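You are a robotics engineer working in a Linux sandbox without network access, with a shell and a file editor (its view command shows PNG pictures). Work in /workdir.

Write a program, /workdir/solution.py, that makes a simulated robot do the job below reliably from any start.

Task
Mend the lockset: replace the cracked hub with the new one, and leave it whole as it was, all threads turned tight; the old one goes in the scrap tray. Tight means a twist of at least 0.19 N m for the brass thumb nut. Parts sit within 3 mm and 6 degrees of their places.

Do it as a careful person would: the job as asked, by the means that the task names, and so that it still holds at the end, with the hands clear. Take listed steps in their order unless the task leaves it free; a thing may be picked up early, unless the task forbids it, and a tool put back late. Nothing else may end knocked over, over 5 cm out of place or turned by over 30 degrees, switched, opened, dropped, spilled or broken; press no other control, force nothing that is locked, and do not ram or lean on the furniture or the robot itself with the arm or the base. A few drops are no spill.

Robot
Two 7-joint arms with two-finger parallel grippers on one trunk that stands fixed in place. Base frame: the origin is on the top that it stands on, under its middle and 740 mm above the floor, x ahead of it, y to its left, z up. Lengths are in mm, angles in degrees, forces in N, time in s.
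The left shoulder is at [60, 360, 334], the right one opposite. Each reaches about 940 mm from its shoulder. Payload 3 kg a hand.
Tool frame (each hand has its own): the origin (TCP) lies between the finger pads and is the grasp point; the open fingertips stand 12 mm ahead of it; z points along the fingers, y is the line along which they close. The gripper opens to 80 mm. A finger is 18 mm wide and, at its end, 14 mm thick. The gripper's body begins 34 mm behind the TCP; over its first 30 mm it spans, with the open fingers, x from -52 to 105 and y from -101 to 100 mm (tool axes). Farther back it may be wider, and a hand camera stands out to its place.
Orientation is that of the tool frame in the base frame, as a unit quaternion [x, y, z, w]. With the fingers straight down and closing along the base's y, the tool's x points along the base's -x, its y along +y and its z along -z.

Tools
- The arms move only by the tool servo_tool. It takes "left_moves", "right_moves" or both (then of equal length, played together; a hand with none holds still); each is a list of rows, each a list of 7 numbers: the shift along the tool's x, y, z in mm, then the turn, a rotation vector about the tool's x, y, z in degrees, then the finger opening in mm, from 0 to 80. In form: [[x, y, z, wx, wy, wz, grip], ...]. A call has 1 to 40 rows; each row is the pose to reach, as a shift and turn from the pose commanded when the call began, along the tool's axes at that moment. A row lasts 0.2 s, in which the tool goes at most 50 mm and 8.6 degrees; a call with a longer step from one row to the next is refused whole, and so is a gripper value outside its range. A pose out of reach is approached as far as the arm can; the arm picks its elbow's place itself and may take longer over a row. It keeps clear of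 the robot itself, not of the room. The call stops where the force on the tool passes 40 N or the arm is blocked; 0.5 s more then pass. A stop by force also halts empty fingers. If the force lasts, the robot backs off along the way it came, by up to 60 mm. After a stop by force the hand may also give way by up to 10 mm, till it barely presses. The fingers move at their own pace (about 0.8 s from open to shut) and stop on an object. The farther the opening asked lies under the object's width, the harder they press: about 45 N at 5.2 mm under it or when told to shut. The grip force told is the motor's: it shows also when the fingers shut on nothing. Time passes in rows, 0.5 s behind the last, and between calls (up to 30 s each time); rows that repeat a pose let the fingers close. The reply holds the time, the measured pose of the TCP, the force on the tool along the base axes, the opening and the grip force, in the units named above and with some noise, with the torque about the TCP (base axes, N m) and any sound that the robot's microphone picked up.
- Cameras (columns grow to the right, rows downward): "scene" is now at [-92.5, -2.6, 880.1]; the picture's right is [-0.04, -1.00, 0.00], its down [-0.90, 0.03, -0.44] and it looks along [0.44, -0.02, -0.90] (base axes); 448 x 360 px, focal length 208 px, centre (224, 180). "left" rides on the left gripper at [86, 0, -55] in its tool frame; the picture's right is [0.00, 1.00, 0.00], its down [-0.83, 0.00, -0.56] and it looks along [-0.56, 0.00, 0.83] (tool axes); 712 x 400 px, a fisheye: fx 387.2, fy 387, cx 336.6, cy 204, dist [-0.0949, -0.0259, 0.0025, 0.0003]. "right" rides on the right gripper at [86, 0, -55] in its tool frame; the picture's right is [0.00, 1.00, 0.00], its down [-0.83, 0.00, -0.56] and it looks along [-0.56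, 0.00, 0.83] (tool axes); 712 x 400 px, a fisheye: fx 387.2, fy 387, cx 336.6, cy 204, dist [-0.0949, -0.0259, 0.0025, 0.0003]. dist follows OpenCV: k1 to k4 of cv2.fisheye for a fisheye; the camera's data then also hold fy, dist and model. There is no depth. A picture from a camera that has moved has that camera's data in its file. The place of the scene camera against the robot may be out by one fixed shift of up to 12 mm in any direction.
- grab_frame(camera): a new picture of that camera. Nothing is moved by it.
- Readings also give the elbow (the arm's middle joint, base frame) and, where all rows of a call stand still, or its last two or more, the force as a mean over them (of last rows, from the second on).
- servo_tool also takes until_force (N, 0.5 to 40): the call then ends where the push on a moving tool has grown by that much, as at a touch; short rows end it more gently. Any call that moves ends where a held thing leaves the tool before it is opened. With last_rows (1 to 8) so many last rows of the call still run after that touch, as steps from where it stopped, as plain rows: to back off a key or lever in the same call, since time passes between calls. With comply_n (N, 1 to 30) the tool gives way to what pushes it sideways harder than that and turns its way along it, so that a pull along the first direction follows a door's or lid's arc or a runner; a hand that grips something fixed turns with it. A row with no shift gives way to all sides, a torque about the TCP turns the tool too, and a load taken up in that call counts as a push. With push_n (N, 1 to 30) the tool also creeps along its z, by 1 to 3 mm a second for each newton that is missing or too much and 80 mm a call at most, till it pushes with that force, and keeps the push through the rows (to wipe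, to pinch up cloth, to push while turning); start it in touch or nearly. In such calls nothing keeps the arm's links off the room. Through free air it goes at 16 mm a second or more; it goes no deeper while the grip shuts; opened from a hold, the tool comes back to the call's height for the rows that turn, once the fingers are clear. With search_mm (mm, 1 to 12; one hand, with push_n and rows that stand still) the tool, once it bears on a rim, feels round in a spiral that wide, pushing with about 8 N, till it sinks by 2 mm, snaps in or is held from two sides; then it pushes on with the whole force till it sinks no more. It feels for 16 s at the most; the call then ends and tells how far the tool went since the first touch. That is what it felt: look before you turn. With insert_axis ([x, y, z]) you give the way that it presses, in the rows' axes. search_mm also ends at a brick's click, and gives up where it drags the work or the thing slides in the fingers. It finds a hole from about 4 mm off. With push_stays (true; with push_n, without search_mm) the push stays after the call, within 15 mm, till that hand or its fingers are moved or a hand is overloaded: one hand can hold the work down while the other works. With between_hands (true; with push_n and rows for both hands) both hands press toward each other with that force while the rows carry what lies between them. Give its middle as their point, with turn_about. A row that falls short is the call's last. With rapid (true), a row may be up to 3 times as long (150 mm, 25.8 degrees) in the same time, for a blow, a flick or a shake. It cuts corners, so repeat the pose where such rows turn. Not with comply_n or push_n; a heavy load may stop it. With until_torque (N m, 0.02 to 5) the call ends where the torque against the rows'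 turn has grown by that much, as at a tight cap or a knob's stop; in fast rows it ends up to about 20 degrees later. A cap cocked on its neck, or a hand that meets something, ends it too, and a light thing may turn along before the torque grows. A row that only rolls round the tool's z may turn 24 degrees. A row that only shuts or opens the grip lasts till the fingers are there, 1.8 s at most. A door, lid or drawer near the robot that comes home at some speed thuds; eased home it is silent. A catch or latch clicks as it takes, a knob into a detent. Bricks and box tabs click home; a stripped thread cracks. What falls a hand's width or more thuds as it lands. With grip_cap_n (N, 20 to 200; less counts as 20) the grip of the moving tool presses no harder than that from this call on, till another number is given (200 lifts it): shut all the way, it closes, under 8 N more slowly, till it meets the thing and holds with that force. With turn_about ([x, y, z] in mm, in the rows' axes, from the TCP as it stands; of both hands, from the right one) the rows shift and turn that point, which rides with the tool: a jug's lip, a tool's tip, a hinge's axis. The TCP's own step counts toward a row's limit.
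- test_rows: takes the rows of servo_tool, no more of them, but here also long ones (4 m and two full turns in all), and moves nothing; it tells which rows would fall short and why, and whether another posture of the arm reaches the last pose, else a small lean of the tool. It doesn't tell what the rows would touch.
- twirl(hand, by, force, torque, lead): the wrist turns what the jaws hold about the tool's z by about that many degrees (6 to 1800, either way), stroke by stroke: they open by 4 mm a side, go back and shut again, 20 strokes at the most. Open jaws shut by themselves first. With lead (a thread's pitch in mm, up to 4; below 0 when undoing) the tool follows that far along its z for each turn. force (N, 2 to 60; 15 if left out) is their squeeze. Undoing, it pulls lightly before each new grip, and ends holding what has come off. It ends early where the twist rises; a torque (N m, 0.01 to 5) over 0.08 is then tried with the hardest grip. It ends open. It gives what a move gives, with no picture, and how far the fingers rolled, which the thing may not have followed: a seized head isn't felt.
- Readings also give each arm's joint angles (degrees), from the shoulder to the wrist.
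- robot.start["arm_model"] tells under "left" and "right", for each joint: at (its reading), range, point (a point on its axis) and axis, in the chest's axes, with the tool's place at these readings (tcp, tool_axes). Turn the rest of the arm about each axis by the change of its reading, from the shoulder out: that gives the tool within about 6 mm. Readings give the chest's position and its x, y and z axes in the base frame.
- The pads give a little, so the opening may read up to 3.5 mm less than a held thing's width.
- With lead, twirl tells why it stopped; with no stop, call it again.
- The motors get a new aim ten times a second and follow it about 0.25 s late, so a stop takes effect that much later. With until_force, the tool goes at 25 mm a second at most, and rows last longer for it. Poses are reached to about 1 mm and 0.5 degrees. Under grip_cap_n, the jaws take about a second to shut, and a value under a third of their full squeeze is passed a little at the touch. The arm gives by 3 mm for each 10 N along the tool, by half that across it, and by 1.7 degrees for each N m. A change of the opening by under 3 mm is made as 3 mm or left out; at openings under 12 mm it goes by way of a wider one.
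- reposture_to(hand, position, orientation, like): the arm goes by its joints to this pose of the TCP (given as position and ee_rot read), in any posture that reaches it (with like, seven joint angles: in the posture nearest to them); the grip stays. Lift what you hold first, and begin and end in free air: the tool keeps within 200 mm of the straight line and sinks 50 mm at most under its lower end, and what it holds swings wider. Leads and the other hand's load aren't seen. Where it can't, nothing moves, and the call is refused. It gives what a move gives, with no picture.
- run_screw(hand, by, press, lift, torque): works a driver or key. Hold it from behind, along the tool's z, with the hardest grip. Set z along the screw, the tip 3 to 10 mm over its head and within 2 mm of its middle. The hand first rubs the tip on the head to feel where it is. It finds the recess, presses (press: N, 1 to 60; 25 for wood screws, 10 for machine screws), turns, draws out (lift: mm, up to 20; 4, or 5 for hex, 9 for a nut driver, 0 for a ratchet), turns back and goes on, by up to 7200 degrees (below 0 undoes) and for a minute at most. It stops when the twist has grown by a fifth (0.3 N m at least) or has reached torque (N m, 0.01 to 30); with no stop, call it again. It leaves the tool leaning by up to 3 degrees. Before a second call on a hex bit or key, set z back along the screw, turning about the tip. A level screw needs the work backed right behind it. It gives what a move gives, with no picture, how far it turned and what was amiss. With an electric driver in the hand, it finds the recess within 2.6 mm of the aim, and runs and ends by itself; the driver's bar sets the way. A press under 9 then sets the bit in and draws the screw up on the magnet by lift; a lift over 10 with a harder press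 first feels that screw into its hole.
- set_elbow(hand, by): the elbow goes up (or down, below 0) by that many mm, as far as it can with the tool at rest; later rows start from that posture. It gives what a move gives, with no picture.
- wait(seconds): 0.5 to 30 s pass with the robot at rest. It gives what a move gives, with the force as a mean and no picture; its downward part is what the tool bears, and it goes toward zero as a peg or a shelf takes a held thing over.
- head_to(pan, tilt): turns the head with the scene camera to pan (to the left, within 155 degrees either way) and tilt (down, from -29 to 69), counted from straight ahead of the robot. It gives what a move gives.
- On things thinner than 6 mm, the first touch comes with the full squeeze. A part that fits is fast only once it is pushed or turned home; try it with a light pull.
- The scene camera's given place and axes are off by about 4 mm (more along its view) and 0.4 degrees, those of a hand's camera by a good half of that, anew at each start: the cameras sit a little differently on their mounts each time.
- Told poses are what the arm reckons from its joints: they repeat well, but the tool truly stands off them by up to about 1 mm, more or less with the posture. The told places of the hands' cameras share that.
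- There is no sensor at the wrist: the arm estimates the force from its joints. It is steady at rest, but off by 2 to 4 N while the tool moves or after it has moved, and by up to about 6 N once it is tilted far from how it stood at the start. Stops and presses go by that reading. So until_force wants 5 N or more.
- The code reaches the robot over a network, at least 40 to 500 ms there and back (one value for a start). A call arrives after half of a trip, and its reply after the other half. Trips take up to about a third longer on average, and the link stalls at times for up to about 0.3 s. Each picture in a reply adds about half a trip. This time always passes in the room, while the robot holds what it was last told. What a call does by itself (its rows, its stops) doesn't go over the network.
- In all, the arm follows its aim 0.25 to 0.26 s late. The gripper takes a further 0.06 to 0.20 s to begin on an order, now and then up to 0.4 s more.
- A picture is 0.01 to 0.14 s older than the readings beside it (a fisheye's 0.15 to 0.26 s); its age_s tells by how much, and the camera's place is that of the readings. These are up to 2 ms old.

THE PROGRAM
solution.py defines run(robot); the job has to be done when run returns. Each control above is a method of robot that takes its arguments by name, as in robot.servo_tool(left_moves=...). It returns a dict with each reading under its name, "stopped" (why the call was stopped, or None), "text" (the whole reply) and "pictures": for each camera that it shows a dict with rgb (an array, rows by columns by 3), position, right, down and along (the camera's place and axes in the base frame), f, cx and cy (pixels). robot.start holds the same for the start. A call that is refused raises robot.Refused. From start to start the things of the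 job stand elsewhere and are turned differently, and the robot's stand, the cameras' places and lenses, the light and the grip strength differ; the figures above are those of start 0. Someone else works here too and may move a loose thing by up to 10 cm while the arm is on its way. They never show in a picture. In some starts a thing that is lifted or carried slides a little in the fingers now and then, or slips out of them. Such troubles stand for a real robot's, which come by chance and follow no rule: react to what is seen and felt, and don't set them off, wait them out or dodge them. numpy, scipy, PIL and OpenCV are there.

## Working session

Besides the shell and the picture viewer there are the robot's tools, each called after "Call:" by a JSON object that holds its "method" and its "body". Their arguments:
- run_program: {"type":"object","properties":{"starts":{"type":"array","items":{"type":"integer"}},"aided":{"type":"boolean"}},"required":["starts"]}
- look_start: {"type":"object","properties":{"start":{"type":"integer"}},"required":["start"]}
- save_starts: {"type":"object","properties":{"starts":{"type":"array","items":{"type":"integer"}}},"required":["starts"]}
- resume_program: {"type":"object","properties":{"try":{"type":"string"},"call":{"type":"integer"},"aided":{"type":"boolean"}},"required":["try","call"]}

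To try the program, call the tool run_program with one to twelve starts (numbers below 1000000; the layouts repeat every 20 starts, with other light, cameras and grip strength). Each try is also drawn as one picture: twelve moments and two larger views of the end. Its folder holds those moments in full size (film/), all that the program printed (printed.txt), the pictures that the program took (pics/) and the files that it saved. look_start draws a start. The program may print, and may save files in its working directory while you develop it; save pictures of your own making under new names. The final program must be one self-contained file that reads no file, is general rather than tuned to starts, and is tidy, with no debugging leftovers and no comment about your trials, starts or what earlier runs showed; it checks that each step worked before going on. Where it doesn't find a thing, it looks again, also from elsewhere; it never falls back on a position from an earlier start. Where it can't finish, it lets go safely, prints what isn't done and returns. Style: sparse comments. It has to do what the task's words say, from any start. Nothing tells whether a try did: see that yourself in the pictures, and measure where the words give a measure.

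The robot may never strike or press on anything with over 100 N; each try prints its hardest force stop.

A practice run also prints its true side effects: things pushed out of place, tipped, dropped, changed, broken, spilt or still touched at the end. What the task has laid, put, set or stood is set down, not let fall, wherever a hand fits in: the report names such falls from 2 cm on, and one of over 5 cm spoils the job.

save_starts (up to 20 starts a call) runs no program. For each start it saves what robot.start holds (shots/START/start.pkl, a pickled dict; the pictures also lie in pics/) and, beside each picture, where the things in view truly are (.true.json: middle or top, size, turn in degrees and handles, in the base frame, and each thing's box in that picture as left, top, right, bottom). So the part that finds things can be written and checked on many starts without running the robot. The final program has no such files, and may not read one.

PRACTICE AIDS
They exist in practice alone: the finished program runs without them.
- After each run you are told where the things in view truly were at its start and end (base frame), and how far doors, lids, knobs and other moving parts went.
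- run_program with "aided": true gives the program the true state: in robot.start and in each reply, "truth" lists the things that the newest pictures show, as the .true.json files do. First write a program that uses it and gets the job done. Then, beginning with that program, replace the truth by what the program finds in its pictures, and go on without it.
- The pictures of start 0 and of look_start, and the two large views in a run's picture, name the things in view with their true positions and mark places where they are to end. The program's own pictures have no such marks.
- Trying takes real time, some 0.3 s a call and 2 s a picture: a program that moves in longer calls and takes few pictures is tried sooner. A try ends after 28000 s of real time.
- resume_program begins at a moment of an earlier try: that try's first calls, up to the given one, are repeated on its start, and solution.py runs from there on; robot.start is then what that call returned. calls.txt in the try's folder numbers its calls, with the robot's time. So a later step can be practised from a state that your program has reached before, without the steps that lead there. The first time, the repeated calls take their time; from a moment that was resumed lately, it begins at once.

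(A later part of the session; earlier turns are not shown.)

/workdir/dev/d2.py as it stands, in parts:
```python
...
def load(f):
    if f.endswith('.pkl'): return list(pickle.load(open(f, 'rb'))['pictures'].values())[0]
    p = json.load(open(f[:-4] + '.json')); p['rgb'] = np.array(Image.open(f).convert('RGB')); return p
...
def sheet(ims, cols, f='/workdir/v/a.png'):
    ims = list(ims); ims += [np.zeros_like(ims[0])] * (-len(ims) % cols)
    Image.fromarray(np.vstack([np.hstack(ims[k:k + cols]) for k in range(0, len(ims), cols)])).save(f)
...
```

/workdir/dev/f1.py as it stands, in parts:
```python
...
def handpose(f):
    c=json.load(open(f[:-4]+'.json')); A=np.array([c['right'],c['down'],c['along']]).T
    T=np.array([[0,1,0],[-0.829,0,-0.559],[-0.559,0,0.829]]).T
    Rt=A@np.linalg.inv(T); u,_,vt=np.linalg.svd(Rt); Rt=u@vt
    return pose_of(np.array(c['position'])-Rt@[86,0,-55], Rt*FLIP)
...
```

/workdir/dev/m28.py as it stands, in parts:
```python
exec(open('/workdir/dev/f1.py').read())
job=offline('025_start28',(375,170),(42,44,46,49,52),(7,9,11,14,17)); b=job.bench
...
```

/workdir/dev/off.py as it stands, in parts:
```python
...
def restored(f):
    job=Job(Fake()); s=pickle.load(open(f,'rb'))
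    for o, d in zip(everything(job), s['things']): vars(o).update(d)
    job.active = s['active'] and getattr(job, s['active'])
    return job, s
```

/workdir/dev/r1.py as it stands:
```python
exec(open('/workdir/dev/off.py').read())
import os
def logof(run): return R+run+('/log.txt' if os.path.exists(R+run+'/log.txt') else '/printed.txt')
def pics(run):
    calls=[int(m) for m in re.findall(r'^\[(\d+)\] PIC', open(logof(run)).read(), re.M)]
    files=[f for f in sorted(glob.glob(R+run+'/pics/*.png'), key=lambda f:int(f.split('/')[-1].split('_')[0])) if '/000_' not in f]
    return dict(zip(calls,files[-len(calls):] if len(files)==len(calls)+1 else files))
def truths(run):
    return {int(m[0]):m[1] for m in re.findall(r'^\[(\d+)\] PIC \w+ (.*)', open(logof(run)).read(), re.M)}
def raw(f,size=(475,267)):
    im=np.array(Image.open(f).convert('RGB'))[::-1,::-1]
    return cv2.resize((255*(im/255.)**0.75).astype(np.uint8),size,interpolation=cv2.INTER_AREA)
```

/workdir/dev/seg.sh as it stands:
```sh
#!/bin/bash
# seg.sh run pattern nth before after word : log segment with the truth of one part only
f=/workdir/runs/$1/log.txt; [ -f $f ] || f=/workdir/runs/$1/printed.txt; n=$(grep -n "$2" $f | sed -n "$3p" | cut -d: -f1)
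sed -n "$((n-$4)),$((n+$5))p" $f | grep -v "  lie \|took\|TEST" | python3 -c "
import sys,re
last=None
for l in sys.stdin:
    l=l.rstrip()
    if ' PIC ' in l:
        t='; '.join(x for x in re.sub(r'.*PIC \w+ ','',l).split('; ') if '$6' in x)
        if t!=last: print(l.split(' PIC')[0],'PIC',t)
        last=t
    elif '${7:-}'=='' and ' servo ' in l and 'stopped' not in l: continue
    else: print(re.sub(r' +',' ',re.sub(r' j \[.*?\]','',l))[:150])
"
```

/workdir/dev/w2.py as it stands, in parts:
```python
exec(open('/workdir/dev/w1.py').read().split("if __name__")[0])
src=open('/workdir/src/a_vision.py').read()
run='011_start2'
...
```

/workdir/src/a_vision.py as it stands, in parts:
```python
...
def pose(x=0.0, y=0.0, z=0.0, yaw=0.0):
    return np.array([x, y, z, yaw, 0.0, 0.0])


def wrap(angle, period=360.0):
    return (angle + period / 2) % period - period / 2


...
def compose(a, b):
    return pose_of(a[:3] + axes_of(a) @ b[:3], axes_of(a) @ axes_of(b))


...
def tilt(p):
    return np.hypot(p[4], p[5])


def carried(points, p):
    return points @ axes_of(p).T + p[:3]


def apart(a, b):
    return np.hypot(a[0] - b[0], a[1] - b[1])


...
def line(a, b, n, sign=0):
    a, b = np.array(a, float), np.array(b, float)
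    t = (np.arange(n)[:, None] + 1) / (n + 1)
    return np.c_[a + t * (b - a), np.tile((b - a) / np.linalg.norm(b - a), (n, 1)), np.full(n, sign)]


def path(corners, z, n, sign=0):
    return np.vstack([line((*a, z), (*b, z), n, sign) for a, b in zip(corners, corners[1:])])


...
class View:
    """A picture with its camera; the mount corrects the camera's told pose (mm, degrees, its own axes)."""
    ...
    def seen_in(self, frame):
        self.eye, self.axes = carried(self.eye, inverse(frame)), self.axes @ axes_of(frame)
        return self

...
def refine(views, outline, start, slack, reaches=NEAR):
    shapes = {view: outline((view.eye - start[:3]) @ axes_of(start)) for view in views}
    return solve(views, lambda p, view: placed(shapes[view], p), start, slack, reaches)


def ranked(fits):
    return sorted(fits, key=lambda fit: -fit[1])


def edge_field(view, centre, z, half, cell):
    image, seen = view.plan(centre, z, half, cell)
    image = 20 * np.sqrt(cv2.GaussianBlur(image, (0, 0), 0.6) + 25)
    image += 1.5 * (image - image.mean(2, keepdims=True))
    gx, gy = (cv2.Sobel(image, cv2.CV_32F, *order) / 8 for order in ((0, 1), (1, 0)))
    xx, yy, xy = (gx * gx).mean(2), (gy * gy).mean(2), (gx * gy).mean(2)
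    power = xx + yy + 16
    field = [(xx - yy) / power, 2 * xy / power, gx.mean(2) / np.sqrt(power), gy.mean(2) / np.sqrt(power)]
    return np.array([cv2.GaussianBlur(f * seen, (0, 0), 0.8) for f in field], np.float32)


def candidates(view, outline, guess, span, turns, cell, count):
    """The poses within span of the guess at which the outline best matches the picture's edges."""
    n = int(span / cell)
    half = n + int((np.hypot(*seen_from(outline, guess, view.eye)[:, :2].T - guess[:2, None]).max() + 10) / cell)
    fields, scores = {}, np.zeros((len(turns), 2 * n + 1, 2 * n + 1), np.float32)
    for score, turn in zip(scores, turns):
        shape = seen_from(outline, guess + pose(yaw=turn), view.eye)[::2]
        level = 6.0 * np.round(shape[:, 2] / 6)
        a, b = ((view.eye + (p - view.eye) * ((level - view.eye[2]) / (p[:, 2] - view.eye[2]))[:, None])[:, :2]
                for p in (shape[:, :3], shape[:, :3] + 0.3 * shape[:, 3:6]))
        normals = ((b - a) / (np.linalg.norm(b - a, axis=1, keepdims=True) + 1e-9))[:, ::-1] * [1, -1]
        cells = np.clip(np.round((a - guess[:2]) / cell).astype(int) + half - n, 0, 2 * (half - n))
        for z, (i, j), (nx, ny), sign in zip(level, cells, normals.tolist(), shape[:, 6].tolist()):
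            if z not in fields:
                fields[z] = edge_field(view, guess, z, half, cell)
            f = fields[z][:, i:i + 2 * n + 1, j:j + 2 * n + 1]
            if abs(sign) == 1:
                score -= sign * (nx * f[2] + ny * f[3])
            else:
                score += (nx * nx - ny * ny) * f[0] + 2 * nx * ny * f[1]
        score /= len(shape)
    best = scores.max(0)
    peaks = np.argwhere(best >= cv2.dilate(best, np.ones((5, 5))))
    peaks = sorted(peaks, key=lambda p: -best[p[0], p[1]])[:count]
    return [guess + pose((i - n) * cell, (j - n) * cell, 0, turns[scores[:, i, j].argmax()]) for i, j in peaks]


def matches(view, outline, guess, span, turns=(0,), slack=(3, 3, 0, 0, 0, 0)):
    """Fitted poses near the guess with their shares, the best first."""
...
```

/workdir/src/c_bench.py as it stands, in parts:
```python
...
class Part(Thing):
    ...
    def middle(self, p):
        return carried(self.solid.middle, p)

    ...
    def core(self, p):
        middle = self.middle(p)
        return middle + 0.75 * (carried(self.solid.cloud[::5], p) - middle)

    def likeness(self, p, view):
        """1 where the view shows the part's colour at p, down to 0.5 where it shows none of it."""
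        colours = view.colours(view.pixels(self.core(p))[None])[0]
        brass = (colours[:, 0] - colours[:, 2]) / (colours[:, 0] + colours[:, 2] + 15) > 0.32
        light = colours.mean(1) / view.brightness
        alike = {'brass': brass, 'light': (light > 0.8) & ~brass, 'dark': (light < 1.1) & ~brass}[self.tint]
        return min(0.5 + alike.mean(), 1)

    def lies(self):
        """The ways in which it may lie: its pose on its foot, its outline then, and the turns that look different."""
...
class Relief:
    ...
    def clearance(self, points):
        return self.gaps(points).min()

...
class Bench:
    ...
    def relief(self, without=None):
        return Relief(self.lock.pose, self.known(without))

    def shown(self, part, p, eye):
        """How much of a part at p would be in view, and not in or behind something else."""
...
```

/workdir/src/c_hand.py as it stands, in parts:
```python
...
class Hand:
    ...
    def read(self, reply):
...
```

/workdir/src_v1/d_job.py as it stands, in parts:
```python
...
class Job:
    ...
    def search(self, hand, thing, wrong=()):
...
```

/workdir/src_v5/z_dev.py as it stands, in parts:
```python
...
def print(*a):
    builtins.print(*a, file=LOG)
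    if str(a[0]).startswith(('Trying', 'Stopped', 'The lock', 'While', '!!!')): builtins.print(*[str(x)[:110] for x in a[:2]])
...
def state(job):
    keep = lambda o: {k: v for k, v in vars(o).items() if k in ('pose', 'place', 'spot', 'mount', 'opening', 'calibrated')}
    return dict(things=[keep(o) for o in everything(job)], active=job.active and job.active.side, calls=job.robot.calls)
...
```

```bash
cd /workdir; grep -n "" runs/031_start48/log.txt | tail -42 | sed -E 's/ j \[[^]]*\]//' | cut -c1-260
```

```text
547:[415] 822s l servo 16  [475.  470.7 135.1  55.3  -0.1  -0.1] F [-0.9, 2.5, 1.5] w 79.8 0.0  
548:[416] PIC left hub [376, 137, 35] 92 0; cover [376, 169, 48] -90 0; rose [376, 137, 49] -90 0; knob [475, 470, 57] -122 0; nut [340, 230, 50] -85 0; nut [412, 108, 50] -100 0
549:  *   lie [472.3  471.43  16.23 -10.45   0.09   2.02] 0.97 31.61 1
550:  *   lie [472.31 471.4   16.22  49.14   0.06   2.01] 0.98 31.58 1
551:  *   lie [472.31 471.3   16.18  -4.79  -0.04   2.02] 0.99 31.67 1
552:  * inspect knob [472.31 471.3   16.18  -4.79  -0.04   2.02] 0.89
553:  * inspect took 2.84
554:[417] 827s l servo 10  [374.7 136.3 135.1   0.   -0.    0. ] F [-1.0, 2.0, 1.2] w 79.8 0.1  
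555:[418] PIC left hub [376, 137, 35] 92 0; cover [376, 169, 48] -90 0; rose [376, 137, 49] -90 0; knob [475, 470, 57] -122 0; nut [340, 230, 50] -85 0; nut [412, 108, 50] -100 0; hub [456, -146, 35] -90 0; tray [455, -145, 23] -90 0
556:  * measure hub [375.53 138.03  16.     1.67   0.     0.  ] [-0.09  1.57  0.    1.47  0.    0.  ] 0.96
557:[419] 831s l servo 10  [472.5 471.4 134.7  -4.8  -0.   -0.1] F [-0.8, 1.5, 2.7] w 75.8 0.1  
558:[420] PIC left hub [376, 137, 35] 92 0; cover [376, 169, 48] -90 0; rose [376, 137, 49] -90 0; knob [475, 470, 57] -122 0; nut [340, 230, 50] -85 0; nut [412, 108, 50] -100 0
559:  * measure knob [474.98 471.52  16.    -4.79   0.     0.  ] [2.67 0.22 0.   0.   0.   0.  ] 0.96
560:[421] 832s l servo 1  [474.6 471.8 135.6  -4.7  -0.   -0.1] F [-0.8, 1.5, 2.7] w 75.8 0.0  
561:[422] 833s l servo 1  [475.  471.3 104.7  -4.7  -0.   -0.1] F [-1.3, 1.7, 2.2] w 75.8 0.0  
562:[423] 834s l servo 1  [475.1 471.6 101.2  -4.7  -0.1   0.3] F [-1.8, 2.1, 1.9] w 75.8 0.0  
563:[424] 835s l servo 4 {'until_force': 10} [475.2 471.4  84.6  -4.7  -0.1   0.3] F [-0.8, 2.3, 2.0] w 75.8 0.1  
564:[425] 837s l servo 1  [475.  471.3  84.3  -4.7  -0.1   0.3] F [-0.9, 2.1, 2.0] w 52.3 48.0  
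565:[426] 839s l servo 7 {'until_force': 20} [474.7 471.  117.7  -4.7  -0.1   0.3] F [-2.4, 1.4, -1.5] w 52.3 48.3  
566:[427] 840s l servo 1  [474.6 471.2 136.6  -4.7  -0.1   0.3] F [-2.4, 1.3, 0.0] w 52.3 48.3  
567:[428] 844s l servo 16  [374.5 137.8 142.5   1.3   0.3  -0.1] F [-1.3, 3.0, -1.3] w 52.3 48.1  
568:[429] PIC left hub [376, 137, 35] 92 0; cover [376, 169, 48] -90 0; rose [376, 137, 49] -90 0; knob [375, 138, 115] -116 1; nut [340, 230, 50] -85 0; nut [412, 108, 50] -100 0; hub [456, -146, 35] -90 0; tray [455, -145, 23] -90 0
569:  * hold knob [0.49 1.56 0.   0.   0.   0.  ] 0.61 [ 0.41  1.56 -0.14  0.    0.    0.18] 0.68 5.31
570:[430] 846s l servo 1  [375.7 136.3 129.2   1.9  -0.1  -0. ] F [-1.8, 1.5, 0.5] w 52.3 48.5  
571:[431] 847s l servo 1  [375.3 136.9 127.9   1.9  -0.2  -0. ] F [-2.8, 1.9, -0.1] w 52.3 47.8  
572:[432] 848s l servo 1  [375.3 136.9 126.4   1.4   0.3   0.1] F [-2.7, 1.9, 0.1] w 52.3 47.7  
573:[433] 848s l servo 1  [374.1 136.7 124.8   1.4  -0.2  -0. ] F [-2.1, 2.4, -1.0] w 52.3 48.1  
574:[434] 850s l servo 8 {'until_force': 11} [375.1 136.7 120.    1.4  -0.2  -0. ] F [-1.5, 2.5, -0.8] w 52.3 47.9 stopped in row 3 (left hand): the force on the tool changed by as much as was asked;  
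575:  * insert knob [-0.02  0.25 28.2  -0.29 -0.23 -0.  ]
576:[435] 852s l servo 6 {'push_n': 12} [375.4 136.1 120.1   1.4   0.   -0.1] F [-2.3, 3.7, 9.0] w 52.3 48.6  
577:  * insert knob [ 0.28 -0.35 28.3  -0.29  0.   -0.11]
578:[436] 869s l servo 6 {'push_n': 12, 'search_mm': 2.5} [375.9 135.  119.4   0.8   0.1   0. ] F [-1.0, 6.4, 6.7] w 52.3 48.6  
579:  * insert knob [ 0.78 -1.45 27.6  -0.86  0.11  0.  ]
580:[437] 878s l servo 6 {'push_n': 12, 'search_mm': 4} [374.5 138.4  92.4   1.6  -2.7  -0. ] F [-2.1, 2.5, -0.9] w 52.3 48.0 stopped in row 6 (left hand): it sank and bears again, or is held from two sides;  
581:[438] 880s l servo 1  [374.5 138.3  92.3   1.5  -2.7  -0. ] F [-2.5, 2.5, 0.9] w 76.2 0.0  
582:[439] 881s l servo 2  [373.5 137.8 134.6   1.6  -2.6  -0. ] F [0.2, 2.1, 0.5] w 76.2 0.0  
583:[440] 882s l servo 3  [376.4 138.8 135.1   1.5   0.1  -0.1] F [-0.5, 1.0, 0.9] w 76.2 0.1  
584:[441] PIC left hub [375, 136, 35] 65 0; cover [375, 169, 48] -90 0; rose [374, 136, 49] -97 0; knob [375, 136, 64] -115 0; nut [340, 230, 50] -85 0; nut [411, 108, 50] -100 0; hub [456, -146, 35] -90 0; tray [455, -146, 23] -90 0
585:  * measure knob [374.58 137.29  23.5    1.67   0.     0.  ] [-0.95 -0.74  0.    0.    0.    0.  ] 0.93
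586:The lock is mended.
587:[442] 885s l servo 10  [479.6 505.6 334.1   0.2  -0.5  -0. ] F [-0.4, 4.1, 1.7] w 76.2 0.1  
588:[443] 886s r servo 1  [ 480.  -503.2  334.6   29.9   -0.1    0.1] F [1.3, -0.4, 1.6] w 58.0 0.1  
```

```bash
cd /workdir; bash dev/seg.sh 031_start46 "DROPPING cracked" 1 3 90 hub | cut -c1-150 | head -120
```

```text
!!! DROPPING cracked hub [393.4 -30.3 85. 90.65 2.02 0.25] -2.025920987023712
Trying again: the cracked hub slipped out of the fingers.
[174] PIC hub [345, -61, 31] -99 0; hub [388, -58, 22] -10 90
 * sighting cracked hub [ 411.5 96.22 50.16 -103.72 -42.45 -173.89] 0.59
 * sighting cracked hub [409.64 47.97 24. 94.78 -0. 0. ] 0.55
 * sighting cracked hub [398.28 -14.45 52.07 178.81 -59.99 1.24] 0.54
 * sighting cracked hub [ 404.75 111.41 50.16 -81.9 25.23 -177.21] 0.54
 * sighting cracked hub [404.52 73.67 82.16 90.66 -2.06 178.99] 0.51
 * sighting cracked hub [474.51 115.18 12. 107.32 -0. 0. ] 0.51
 * sighting cracked hub [387.88 139.42 32.07 1.82 59.97 1.91] 0.48
 * sighting cracked hub [378.47 99.34 49.57 -0.2 150. -0.53] 0.46
 * sighting cracked hub [411.82 14.04 62.16 81.64 26.02 177.1 ] 0.46
 * sighting cracked hub [374.81 84.56 61.57 -2.43 149.86 -6.37] 0.45
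 * sighting cracked hub [408.23 62.28 61.57 102.47 -32.4 146.46] 0.45
 * sighting cracked hub [423.02 31.29 33.32 -82.65 11.52 -89.26] 0.43
 * sighting cracked hub [462.86 52.95 24. 103.69 -0. 0. ] 0.42
 * sighting cracked hub [414.81 40.33 51.07 90.53 -1.11 119.99] 0.42
 * sighting cracked hub [387.74 154.83 20.07 2.89 59.92 3.02] 0.41
 * sighting cracked hub [415.11 25.29 51.07 88.32 3.52 119.95] 0.4
 * sighting cracked hub [417.46 119.79 16.66 -90.99 -0.52 -30. ] 0.6
 * sighting cracked hub [ 390.79 -208.76 49.57 76.6 34.76 145.92] 0.56
 * sighting cracked hub [325.22 115.76 24. 83.39 -0. 0. ] 0.53
 * sighting cracked hub [ 405.12 -4.6 24. -178.31 -0. 0. ] 0.53
 * sighting cracked hub [ 388.44 -11.35 44. -178. -0. 0. ] 0.53
 * sighting cracked hub [388.88 88.98 61.57 95.87 -15.35 149.21] 0.49
 * sighting cracked hub [319.45 98.56 44. 87.78 -0. 0. ] 0.48
 * sighting cracked hub [450.6 -14.54 24. -22.57 -0. 0. ] 0.46
 * sighting cracked hub [ 388.06 120.57 51.07 -98.11 -16.92 -118.8 ] 0.45
 * sighting cracked hub [450.77 113.04 24. 86.01 -0. 0. ] 0.45
 * sighting cracked hub [327.73 103.77 53.32 102.93 -20.14 87.72] 0.44
 * sighting cracked hub [373.11 79.52 28.66 -5.94 29.84 -3.1 ] 0.44
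 * sighting cracked hub [432.73 95.43 44. 81.14 -0. 0. ] 0.42
 * sighting cracked hub [ 372.96 126.85 52.07 -179.19 -59.99 -0.85] 0.42
 * sighting cracked hub [ 396.76 56.92 51.07 -84.59 11.31 -119.47] 0.41
 * sighting cracked hub [ 391.25 -3.4 33.32 -172.98 -89.33 -11. ] 0.4
 * sighting cracked hub [388.25 157.21 39.07 0.59 119.99 1.23] 0.59
 * sighting cracked hub [411.35 65.2 12. -76.29 -0. 0. ] 0.55
 * sighting cracked hub [380.9 107.47 39.07 -14.47 116.19 -29.98] 0.5
 * sighting cracked hub [420.31 85.89 33.32 -90.06 -0.09 -90. ] 0.5
 * sighting cracked hub [ 412.17 98.09 50.16 -109.42 -59.51 -168.82] 0.5
 * sighting cracked hub [354.36 126.51 52.07 178.4 -59.98 1.67] 0.49
 * sighting cracked hub [ 387.72 155.38 20.07 -178.65 -59.98 -1.41] 0.48
 * sighting cracked hub [419.3 111.85 53.32 -95.15 -8.08 -89.64] 0.46
 * sighting cracked hub [334.28 114.97 24. 96.24 -0. 0. ] 0.45
 * sighting cracked hub [375.26 79.13 28.66 -7.87 29.72 -4.11] 0.44
 * sighting cracked hub [426.5 139.95 21.32 -96.75 -10.59 -89.38] 0.44
 * sighting cracked hub [472.27 123.37 12. 112.84 -0. 0. ] 0.43
 * sighting cracked hub [360.36 95.61 61.57 0.01 150. 0.01] 0.42
 * sighting cracked hub [388.79 110.74 62.16 93.41 -10.66 178.68] 0.62
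 * sighting cracked hub [375.01 82.37 32.07 -2.98 59.92 -3.12] 0.61
 * sighting cracked hub [342.7 136.63 33.32 86.93 4.82 89.87] 0.61
 * sighting cracked hub [389.8 -42.91 20.07 -5.13 59.76 -5.36] 0.59
 * sighting cracked hub [395.91 132. 28.66 -89.21 0.41 -30. ] 0.56
 * sighting cracked hub [400.6 75.66 44. 94.77 -0. 0. ] 0.56
 * sighting cracked hub [344.92 100.32 53.32 86.15 6.05 89.8 ] 0.55
 * sighting cracked hub [376.26 97.78 52.07 17.76 57.14 18.3 ] 0.54
 * sighting cracked hub [361.19 16.69 24. 32.39 -0. 0. ] 0.53
 * sighting cracked hub [361.59 -13.4 44. 87.53 -0. 0. ] 0.49
 * sighting cracked hub [348.47 123.08 51.07 81.82 17.07 118.78] 0.45
 * sighting cracked hub [381.06 -12.96 16.66 1.26 29.99 0.66] 0.45
 * sighting cracked hub [348.46 76.77 44. 87.2 -0. 0. ] 0.44
 * sighting cracked hub [460.93 13.12 21.32 70.59 29.9 84.89] 0.44
 * sighting cracked hub [346.93 116.35 24. 87.38 -0. 0. ] 0.43
 * sighting cracked hub [456.61 -24.28 24. -14.18 -0. 0. ] 0.42
 * sighting cracked hub [ 281.34 -18.34 20.07 -173.77 -59.65 -6.51] 0.42
 * sighting cracked hub [470.83 -29.92 12. 120.81 -0. 0. ] 0.41
[182] PIC hub [345, -61, 31] -99 0
 * sighting cracked hub [374.22 195.06 50.16 85.4 14.37 178.42] 0.61
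 * sighting cracked hub [554.64 182.84 12. 89.88 -0. 0. ] 0.48
 * sighting cracked hub [429.1 349.87 50.16 89.87 0.41 179. ] 0.45
 * sighting cracked hub [550.81 165.89 12. 80.12 -0. 0. ] 0.4
[184] PIC hub [345, -61, 31] -99 0; hub [388, -58, 22] -10 90
 * sighting cracked hub [ 330.14 -5.9 33.32 -177.45 -89.91 -4.01] 0.57
 * sighting cracked hub [ 425.98 95.43 81.57 -84.36 14.73 -149.27] 0.5
 * sighting cracked hub [401.22 114.82 28.66 100.63 -5.53 29.49] 0.49
 * sighting cracked hub [382.05 153.74 21.32 0.98 89.99 1.54] 0.48
 * sighting cracked hub [ 345.29 -4.53 53.32 -177.39 -89.91 -4.1 ] 0.47
 * sighting cracked hub [417.01 53.3 32.07 -89.32 0.71 -60. ] 0.45
```

```bash
cd /workdir; python - <<'E'
exec(open('/workdir/dev/f1.py').read())
P=pics('031_start46'); 
for c in sorted(P):
    if 170<c<200: print(c,P[c])
ims=[]
for c in sorted(P):
    if 170<c<190:
        im=np.ascontiguousarray(raw(P[c],(712,400))); cv2.putText(im,str(c),(4,16),0,0.6,(0,255,0),1); ims.append(im)
sheet(ims[:6],2)
E
```

```text
174 /workdir/runs/031_start46/pics/209_right.png
176 /workdir/runs/031_start46/pics/211_right.png
178 /workdir/runs/031_start46/pics/214_right.png
180 /workdir/runs/031_start46/pics/216_right.png
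182 /workdir/runs/031_start46/pics/219_right.png
184 /workdir/runs/031_start46/pics/221_right.png
186 /workdir/runs/031_start46/pics/223_right.png
188 /workdir/runs/031_start46/pics/226_right.png
190 /workdir/runs/031_start46/pics/228_right.png
192 /workdir/runs/031_start46/pics/230_right.png
194 /workdir/runs/031_start46/pics/233_right.png
196 /workdir/runs/031_start46/pics/235_right.png
198 /workdir/runs/031_start46/pics/237_right.png
```

View /workdir/v/a.png

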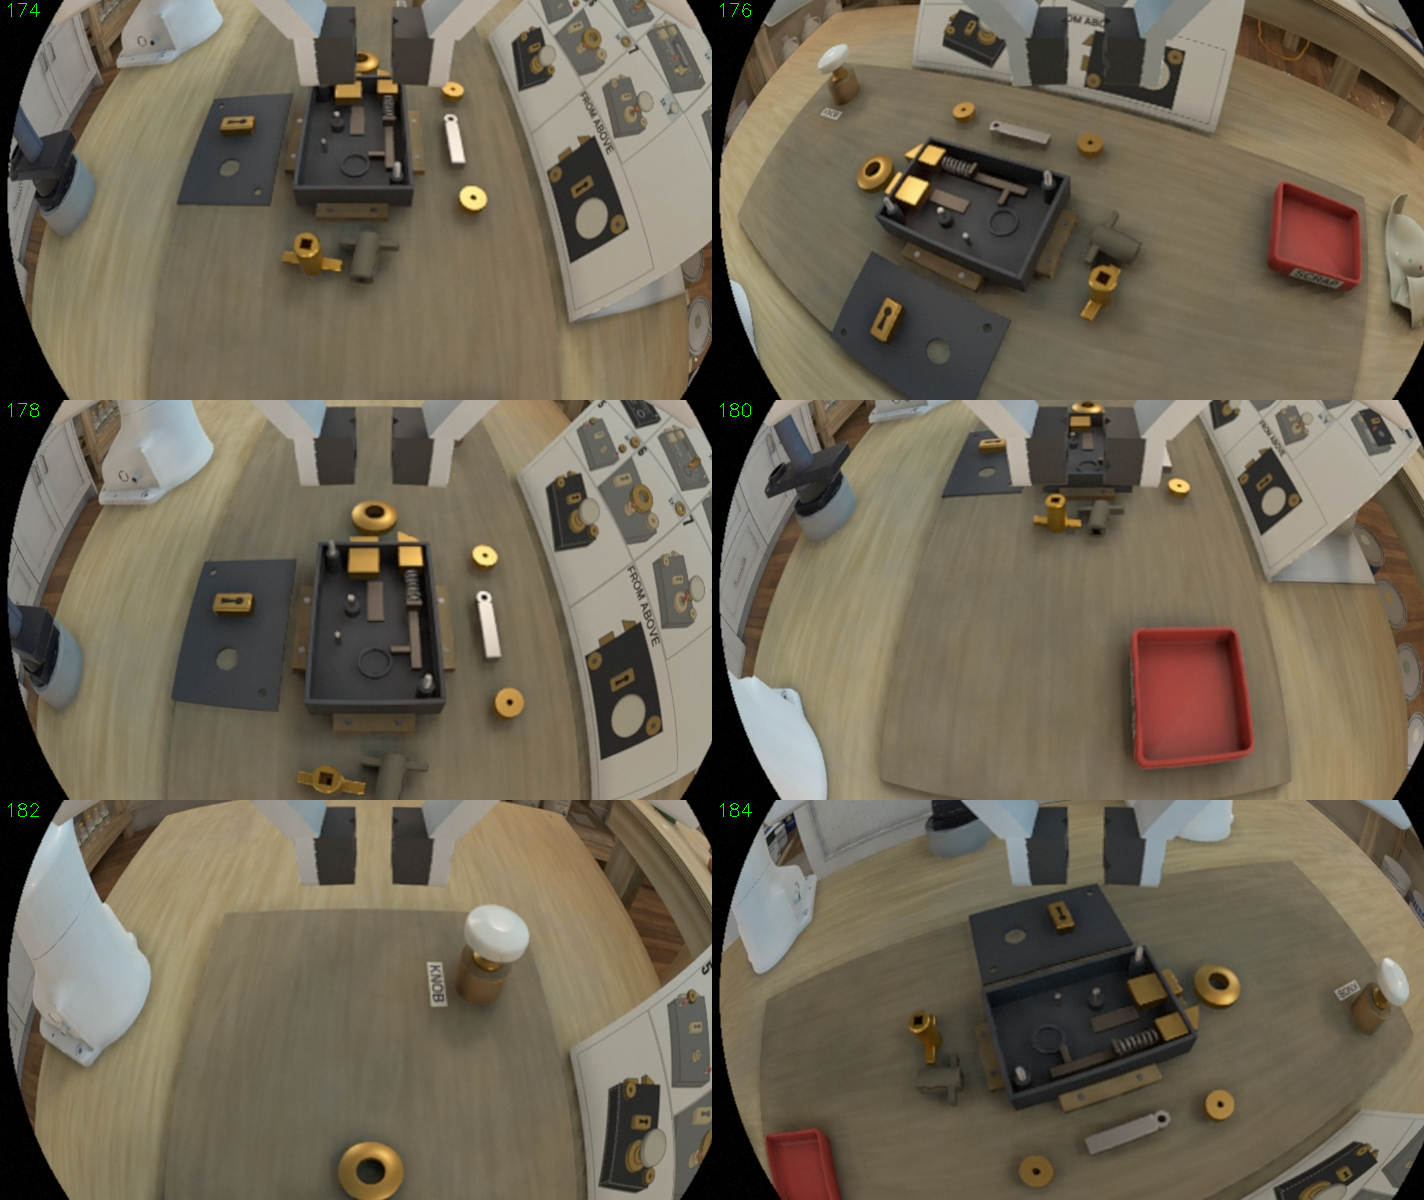

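```bash
cd /workdir; ls runs/031_start46/*.pkl; cat > dev/t46.py <<'E'
exec(open('/workdir/dev/f1.py').read())
run='031_start46'
P=pics(run)
f=sorted(glob.glob(R+run+'/inspect*.pkl'))[0]
job,s=restored(f); b=job.bench; part=b.old_hub
for c in (174,176,178,180,184,186):
    view=View(load(P[c]), job.right.mount)
    for rest,outline,turns in part.lies():
        if abs(tilt(rest)-90)<1:
            r=matches(view,outline,pose(388,-58,12),25,turns,(4,4,0,6,0,0))
            p,sh=r[0]; p=compose(p,rest)
            print(c,p,round(sh,2),'like',part.likeness(p,view),'shown',b.shown(part,p,view.eye), part.middle(p))
            r=matches(view,outline,pose(393,-30,12),190,turns,(4,4,0,6,0,0))
            print('    ',[(q[:2].round(),round(x,2)) for q,x in r])
E
python dev/t46.py
```

```text
runs/031_start46/inspect186.pkl
runs/031_start46/inspect192.pkl
runs/031_start46/inspect198.pkl
runs/031_start46/inspect206.pkl
runs/031_start46/inspect212.pkl
runs/031_start46/inspect218.pkl
runs/031_start46/inspect224.pkl
runs/031_start46/inspect230.pkl
runs/031_start46/inspect236.pkl
runs/031_start46/inspect242.pkl
runs/031_start46/inspect248.pkl
runs/031_start46/inspect254.pkl
runs/031_start46/inspect260.pkl
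runs/031_start46/inspect266.pkl
runs/031_start46/inspect272.pkl
runs/031_start46/inspect278.pkl
runs/031_start46/inspect284.pkl
runs/031_start46/inspect291.pkl
runs/031_start46/inspect302.pkl
runs/031_start46/inspect48.pkl
runs/031_start46/state0.pkl
runs/031_start46/state1.pkl
runs/031_start46/state2.pkl
runs/031_start46/state3.pkl
runs/031_start46/state4.pkl
runs/031_start46/state5.pkl
runs/031_start46/state6.pkl
runs/031_start46/state7.pkl
runs/031_start46/state8.pkl
174 [388.68 -38.99  21.32  -5.98  89.51  -9.37] 0.5 like 1 shown 1.0 [386.71 -57.88  21.32]
     [(array([407., 122.]), np.float64(0.52)), (array([403.,  97.]), np.float64(0.39)), (array([440., 136.]), np.float64(0.35)), (array([441.,  96.]), np.float64(0.35)), (array([442., 111.]), np.float64(0.33)), (array([442.,  78.]), np.float64(0.31)), (array([442.,  65.]), np.float64(0.3)), (array([442.,  79.]), np.float64(0.29)), (array([395., -29.]), np.float64(0.27))]
176 [389.6  -40.71  21.32  -7.62  89.2  -11.94] 0.7 like 1 shown 1.0 [387.08 -59.54  21.32]
     [(array([376., 138.]), np.float64(0.46)), (array([569.,  24.]), np.float64(0.46)), (array([564.,  44.]), np.float64(0.43)), (array([ 469., -208.]), np.float64(0.37)), (array([363., 135.]), np.float64(0.36)), (array([392.,  17.]), np.float64(0.29)), (array([ 450., -209.]), np.float64(0.25)), (array([391., -28.]), np.float64(0.23)), (array([580.,  92.]), np.float64(0.19))]
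178 [389.52 -40.43  21.32  -8.47  89.02 -13.26] 0.56 like 1 shown 1.0 [386.72 -59.22  21.32]
     [(array([565., -77.]), np.float64(0.4)), (array([440., 132.]), np.float64(0.36)), (array([563.,  24.]), np.float64(0.3)), (array([442., 113.]), np.float64(0.29)), (array([442.,  85.]), np.float64(0.25)), (array([442.,  98.]), np.float64(0.25)), (array([341.,  77.]), np.float64(0.24)), (array([443.,  80.]), np.float64(0.23)), (array([393., -29.]), np.float64(0.14))]
180 [389.36 -38.6   21.32   3.63  89.82   5.7 ] 0.57 like 1 shown 1.0 [390.56 -57.57  21.32]
     [(array([344., -49.]), np.float64(0.58)), (array([361., 155.]), np.float64(0.54)), (array([361., 156.]), np.float64(0.5)), (array([432.,  85.]), np.float64(0.41)), (array([325.,  32.]), np.float64(0.26)), (array([314.,  77.]), np.float64(0.26)), (array([320.,  58.]), np.float64(0.26)), (array([393., -29.]), np.float64(0.25)), (array([319.,  64.]), np.float64(0.24))]
184 [389.2  -39.98  21.32  -9.72  88.71 -15.2 ] 0.45 like 1 shown 1.0 [385.99 -58.71  21.32]
     [(array([ 447., -206.]), np.float64(0.42)), (array([355., 139.]), np.float64(0.4)), (array([399., -22.]), np.float64(0.31)), (array([379., 136.]), np.float64(0.3)), (array([393., -26.]), np.float64(0.27)), (array([271., -21.]), np.float64(0.24)), (array([245., -21.]), np.float64(0.23)), (array([255., -21.]), np.float64(0.19)), (array([335., -21.]), np.float64(0.18))]
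186 [386.11 -38.4   21.32  -2.51  89.91  -3.94] 0.49 like 1 shown 1.0 [385.28 -57.39  21.32]
     [(array([402., 155.]), np.float64(0.5)), (array([397.,  35.]), np.float64(0.49)), (array([385., -57.]), np.float64(0.47)), (array([353., 143.]), np.float64(0.46)), (array([371., 147.]), np.float64(0.44)), (array([302., 121.]), np.float64(0.38)), (array([393., -29.]), np.float64(0.34)), (array([215., -11.]), np.float64(0.23)), (array([219., -13.]), np.float64(0.19))]
```

```bash
cd /workdir; cat > dev/t46.py <<'E'
exec(open('/workdir/dev/f1.py').read())
run='031_start46'
P=pics(run)
f=R+run+'/inspect186.pkl'
job,s=restored(f); b=job.bench; part=b.old_hub
import inspect as I
srcs=open('/workdir/src/a_vision.py').read()
ef=srcs[srcs.index('def edge_field'):srcs.index('def candidates')]
for floor in (16,6,2):
  exec(ef.replace('+ 16','+ %d'%floor))
  for c in (174,176,178,180,184,186):
    view=View(load(P[c]), job.right.mount)
    for rest,outline,turns in part.lies():
        if abs(tilt(rest)-90)<1:
            t=time.time()
            r=candidates(view,outline,pose(393,-30,12),190,turns,1.9,400)
            k=[i for i,p in enumerate(r) if apart(p,(387,-58))<6]
            rel=b.relief(part)
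            r2=[p for p in r if rel.clearance(carried(part.core(pose()),compose(p,rest)))>-2]
            k2=[i for i,p in enumerate(r2) if apart(p,(387,-58))<6]
            print(floor,c,k[:2],k2[:2],round(time.time()-t,2))
E
python dev/t46.py
```

```text
16 174 [7] [1] 0.56
16 176 [7] [0] 0.43
16 178 [179] [67] 0.47
16 180 [8] [4] 0.54
16 184 [80] [33] 0.51
16 186 [5] [2] 0.55
6 174 [3] [1] 0.41
6 176 [1] [0] 0.41
6 178 [194] [75] 0.42
6 180 [3] [0] 0.41
6 184 [60] [30] 0.44
6 186 [2] [0] 0.42
2 174 [2] [1] 0.42
2 176 [1] [0] 0.41
2 178 [211] [96] 0.4
2 180 [3] [0] 0.43
2 184 [53] [24] 0.4
2 186 [1] [0] 0.4
```

```bash
cd /workdir; ls runs/031_start48 | grep -v pkl; cat > dev/t48.py <<'E'
exec(open('/workdir/dev/f1.py').read())
ims=[]
for run in sorted(os.listdir(R)):
    if not os.path.exists(R+run+'/log.txt'): continue
    L=open(R+run+'/log.txt').read().split('\n')
    try: P=pics(run)
    except Exception as e: continue
    for i,l in enumerate(L):
        if 'hold knob' in l:
            m=re.match(r'\[(\d+)\] PIC left (.*)',L[i-1])
            k=m and re.search(r'knob \[(.*?)\] (\S+) (\S+)',m[2])
            if k and int(m[1]) in P:
                f=P[int(m[1])]; h=handpose(f)
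                print(run,m[1],f.split('/')[-1],k[1],k[2],k[3],'rel yaw %.0f'%wrap(float(k[2])-h[3],90))
                im=np.array(Image.open(f).convert('RGB'))[::-1,::-1][90:250,315:435]
                im=cv2.resize((255*(im/255.)**0.7).astype(np.uint8),None,fx=2,fy=2,interpolation=cv2.INTER_CUBIC)
                cv2.putText(im,f'{run[:3]}/{run[9:]} {wrap(float(k[2])-h[3],90):.0f}',(4,16),0,0.55,(0,255,0),2)
                ims.append((abs(wrap(float(k[2])-h[3],90)),im))
ims.sort(key=lambda x:-x[0])
sheet([i for _,i in ims[:15]+ims[-3:]],6)
E
python dev/t48.py | tail -70
```

```text
calls.txt
film
film.png
log.txt
pics
printed.txt
solution.py
030_start32 27 033_left.png 474, 421, 106 -89 1; rel yaw 1
030_start32 371 417_left.png 375, 89, 115 -89 1; rel yaw 1
030_start33 27 034_left.png 424, 470, 105 -90 0 rel yaw -0
030_start33 381 430_left.png 325, 138, 115 -89 0; rel yaw 1
030_start34 27 034_left.png 426, 421, 105 -90 1; rel yaw 0
030_start34 401 449_left.png 324, 90, 115 -90 0; rel yaw 0
030_start35 27 033_left.png 475, 471, 108 -90 0; rel yaw 0
030_start35 376 422_left.png 377, 138, 115 -89 0; rel yaw 0
030_start36 27 033_left.png 425, 420, 108 -90 0; rel yaw 0
030_start36 410 457_left.png 325, 87, 114 -90 0; rel yaw 0
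030_start37 27 034_left.png 476, 421, 106 -90 1; rel yaw 0
030_start37 378 427_left.png 377, 88, 116 -89 1; rel yaw 0
030_start38 489 542_left.png 377, 88, 115 -62 1; rel yaw 27
030_start39 27 033_left.png 474, 420, 109 -90 1; rel yaw -0
030_start39 380 424_left.png 375, 89, 114 -90 0; rel yaw -1
030_start40 27 034_left.png 425, 470, 108 -90 0; rel yaw 0
030_start40 394 442_left.png 327, 140, 115 -90 0; rel yaw 0
030_start41 29 036_left.png 475, 369, 107 -92 1; rel yaw -2
030_start41 509 554_left.png 375, 38, 115 -92 1; rel yaw -2
031_start42 27 033_left.png 475, 420, 107 -90 0; rel yaw 0
031_start42 455 505_left.png 475, 421, 106 -93 1; rel yaw -3
031_start42 478 529_left.png 375, 89, 116 -93 0; rel yaw -2
031_start43 27 033_left.png 475, 420, 107 -90 1; rel yaw -0
031_start43 646 705_left.png 375, 90, 116 -90 0; rel yaw -1
031_start44 27 033_left.png 473, 520, 108 -90 1; rel yaw -0
031_start45 29 036_left.png 425, 370, 108 -90 0; rel yaw 0
031_start45 415 463_left.png 326, 37, 117 -90 0; rel yaw -0
031_start46 29 036_left.png 475, 371, 107 -90 1; rel yaw -0
031_start47 27 033_left.png 474, 471, 106 -90 0; rel yaw 0
031_start47 519 574_left.png 374, 139, 116 -90 0; rel yaw -1
031_start48 27 033_left.png 475, 471, 108 -90 0; rel yaw -0
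031_start48 429 478_left.png 375, 138, 115 -116 1; rel yaw -27
031_start49 27 033_left.png 475, 518, 108 -90 0; rel yaw 0
031_start49 568 626_left.png 375, 188, 116 -87 1; rel yaw 3
```

View /workdir/v/a.png

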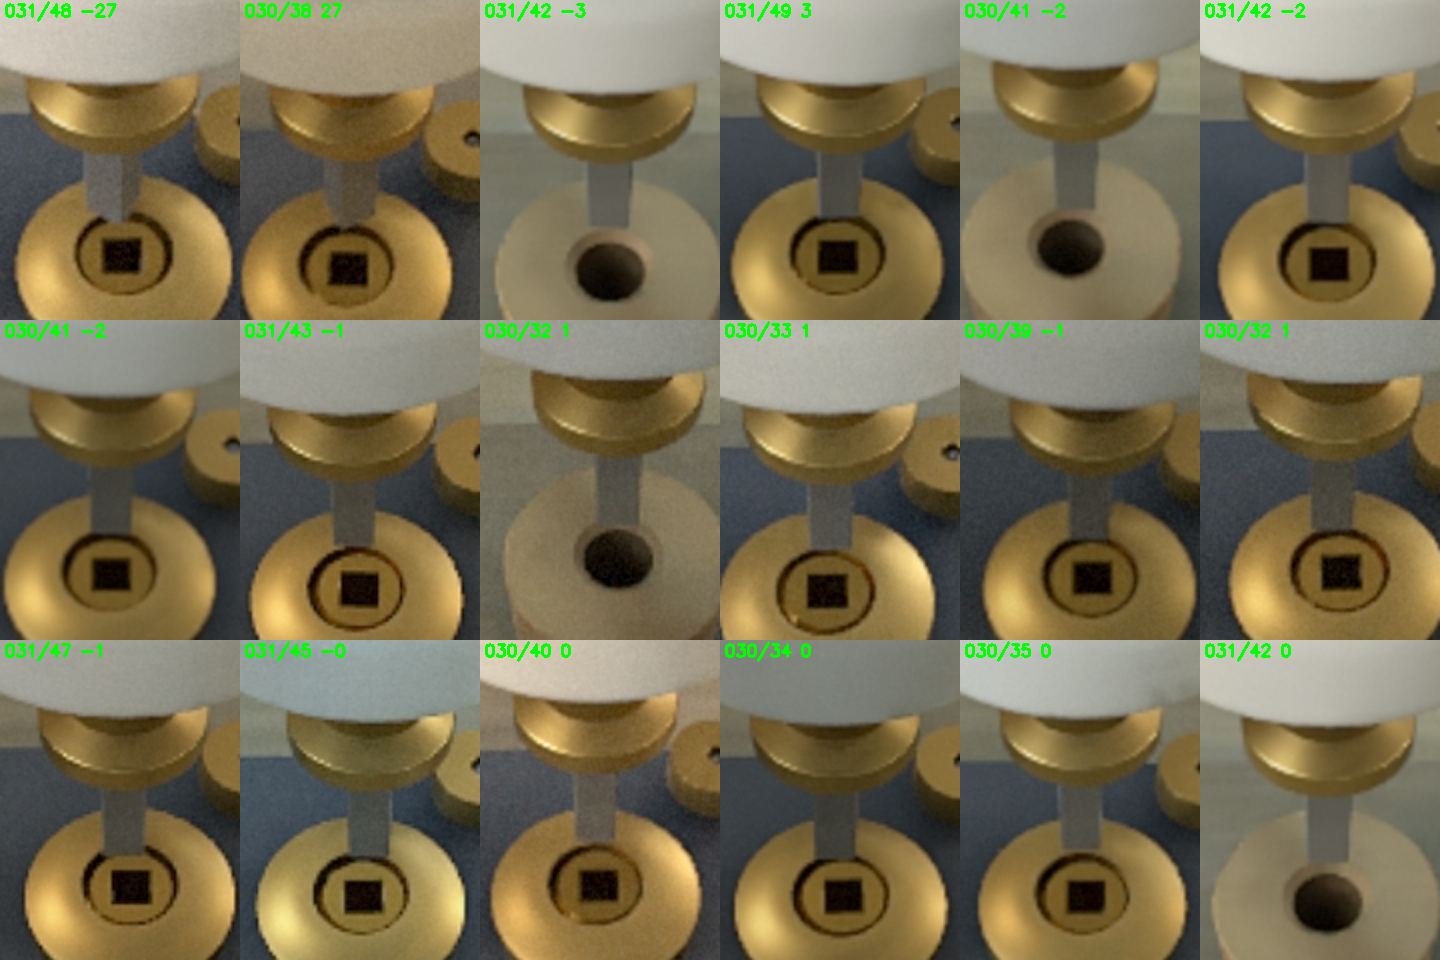

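```bash
cd /workdir; cat > dev/t48.py <<'E'
exec(open('/workdir/dev/f1.py').read())
def spindle_outline(eye):
    corners = (-4, -4), (-4, 4), (4, 4)
    return np.vstack([path(corners, 0, 10), *(line((*c, 0), (*c, 18), 14) for c in corners)])
def samples(only=None):
  for run in sorted(os.listdir(R)):
    if not os.path.exists(R+run+'/log.txt') or (only and not run.startswith(only)): continue
    L=open(R+run+'/log.txt').read().split('\n')
    P=pics(run)
    for i,l in enumerate(L):
        if 'hold knob' in l:
            m=re.match(r'\[(\d+)\] PIC left (.*)',L[i-1])
            k=m and re.search(r'knob \[(.*?)\] (\S+?) (\d+)',m[2])
            if k and int(m[1]) in P:
                f=P[int(m[1])]; h=handpose(f)
                st=sorted(glob.glob(R+run+'/state*.pkl'),key=lambda f:int(re.findall(r'state(\d+)',f)[0]))[-1]
                job,s=restored(st)
                yield run,int(m[1]),View(load(f),job.left.mount).seen_in(h),wrap(float(k[2])-h[3],90)
if len(sys.argv)<2 or sys.argv[1]!='lib':
  for run,c,view,true in samples():
    held=pose(0,0,-68.5)
    held,sh=refine([view],held_knob_outline,held,(1,1,1,0,0,1))
    fits=ranked(refine([view],spindle_outline,held+pose(yaw=t),(0.5,0.5,0.5,5,0,0),(4,3,2,2)) for t in range(0,91,10))
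    print(run,c,'true %.0f'%true,held[:3].round(1),' '.join('%.1f/%.2f'%(wrap(p[3],90),s) for p,s in fits[:5]))
E
python dev/t48.py
```

```text
030_start32 27 true 1 [ -0.   -0.2 -68.4] -4.1/0.68 -6.0/0.65 17.0/0.64 21.1/0.64 -2.2/0.64
030_start32 371 true 1 [ -0.2   0.2 -68.7] 1.7/0.83 0.7/0.81 9.7/0.75 0.5/0.74 -6.5/0.62
030_start33 27 true -0 [ -1.    0.3 -69.4] -0.6/0.76 5.2/0.74 3.0/0.72 4.5/0.71 -2.7/0.66
030_start33 381 true 1 [ -1.1   0.3 -69.2] -6.4/0.79 -1.6/0.75 6.9/0.73 -2.5/0.72 -0.8/0.72
030_start34 27 true 0 [ -1.2  -0.2 -69.2] 3.4/0.96 2.5/0.96 -1.2/0.95 -2.3/0.92 4.7/0.92
030_start34 401 true 0 [ -0.5  -0.  -68.9] -5.0/0.34 3.8/0.33 1.7/0.32 -1.0/0.30 -7.3/0.29
030_start35 27 true 0 [  0.3  -0.2 -68.4] -0.8/0.90 2.5/0.87 -1.8/0.85 -3.0/0.82 4.4/0.79
030_start35 376 true 0 [ -0.1  -0.1 -69. ] 4.7/0.76 7.5/0.75 -2.4/0.74 8.5/0.73 -4.1/0.68
030_start36 27 true 0 [ -0.6  -0.1 -68.9] -2.3/0.77 2.2/0.75 -0.8/0.75 -1.7/0.73 5.3/0.69
030_start36 410 true 0 [ -0.2   0.1 -68.8] -1.9/0.80 3.2/0.78 6.5/0.78 -5.0/0.78 0.9/0.74
030_start37 27 true 0 [ -0.1  -0.7 -68.3] -1.4/0.92 0.1/0.90 2.0/0.88 3.0/0.85 -2.7/0.84
030_start37 378 true 0 [ -0.3  -0.2 -69.4] -1.5/0.72 -2.6/0.71 -4.6/0.69 7.9/0.64 1.1/0.64
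030_start38 489 true 27 [  0.   -0.2 -68.8] -5.9/0.74 -2.2/0.68 20.9/0.60 16.7/0.59 24.0/0.57
030_start39 27 true -0 [ -0.6  -0.3 -68.7] -2.0/0.94 0.3/0.94 0.9/0.91 2.2/0.88 -3.9/0.87
030_start39 380 true -1 [ -0.8  -0.1 -69.2] -2.4/0.90 3.8/0.86 -0.1/0.85 5.8/0.67 -4.1/0.65
030_start40 27 true 0 [  1.   -0.  -68.2] -0.6/0.98 -2.0/0.94 1.3/0.93 2.4/0.89 4.0/0.89
030_start40 394 true 0 [  0.1   0.3 -69.1] 2.5/0.92 -0.2/0.87 4.0/0.79 -2.3/0.74 5.7/0.74
030_start41 29 true -2 [  0.1  -0.1 -68.5] -1.3/0.94 2.7/0.88 3.4/0.86 4.3/0.86 -3.4/0.86
030_start41 509 true -2 [ -0.8   0.4 -68.8] 1.9/0.84 -0.3/0.83 -3.5/0.82 -1.0/0.81 8.0/0.63
031_start42 27 true 0 [ -0.5  -0.1 -68.8] 1.2/0.86 1.8/0.84 2.7/0.83 -2.9/0.82 -4.5/0.77
031_start42 455 true -3 [ -1.3  -0.3 -69.1] -0.4/0.94 -3.7/0.86 1.5/0.84 -4.7/0.82 -5.7/0.82
031_start42 478 true -2 [ -0.5  -0.1 -68.6] -2.5/0.86 -3.4/0.86 -4.5/0.84 3.1/0.80 1.8/0.78
031_start43 27 true -0 [ -0.7  -0.  -68.9] -3.0/0.82 5.4/0.82 -2.2/0.81 3.8/0.81 -1.6/0.78
031_start43 646 true -1 [ -0.9   0.1 -68.8] 5.9/0.80 7.6/0.80 -4.7/0.80 -2.6/0.73 -1.3/0.71
031_start44 27 true -0 [ -1.4   0.3 -69.5] -0.3/0.80 -2.0/0.78 -4.3/0.76 1.4/0.74 -5.3/0.72
031_start45 29 true 0 [  0.3   0.1 -68.3] -4.5/0.91 -3.8/0.90 -2.6/0.88 0.6/0.80 1.4/0.78
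031_start45 415 true -0 [ -0.    0.1 -68.9] -3.0/0.83 0.9/0.78 -4.5/0.77 2.1/0.77 -5.7/0.68
031_start46 29 true -0 [ -0.2  -0.4 -68.7] 2.7/0.95 -0.8/0.93 -2.7/0.86 4.1/0.83 -1.4/0.83
031_start47 27 true 0 [ -1.2  -0.1 -68.9] -4.6/0.69 3.4/0.68 1.2/0.66 -5.5/0.65 2.4/0.63
031_start47 519 true -1 [ -0.5   0.2 -68.7] -1.1/0.91 -0.0/0.83 -2.8/0.81 -4.2/0.79 7.0/0.75
031_start48 27 true -0 [  0.6   0.2 -68.6] 2.5/0.94 -1.4/0.93 1.6/0.93 3.7/0.93 -2.3/0.93
031_start48 429 true -27 [ -0.    0.1 -68.6] -33.4/0.76 -30.4/0.72 -26.8/0.70 -15.5/0.66 4.9/0.65
031_start49 27 true 0 [  0.8   0.1 -68.5] -1.5/0.89 1.2/0.87 1.8/0.83 2.9/0.83 -3.4/0.83
031_start49 568 true 3 [ -0.5   0.1 -68.9] -3.6/0.72 -5.0/0.72 -0.5/0.70 -2.6/0.67 7.4/0.61
```

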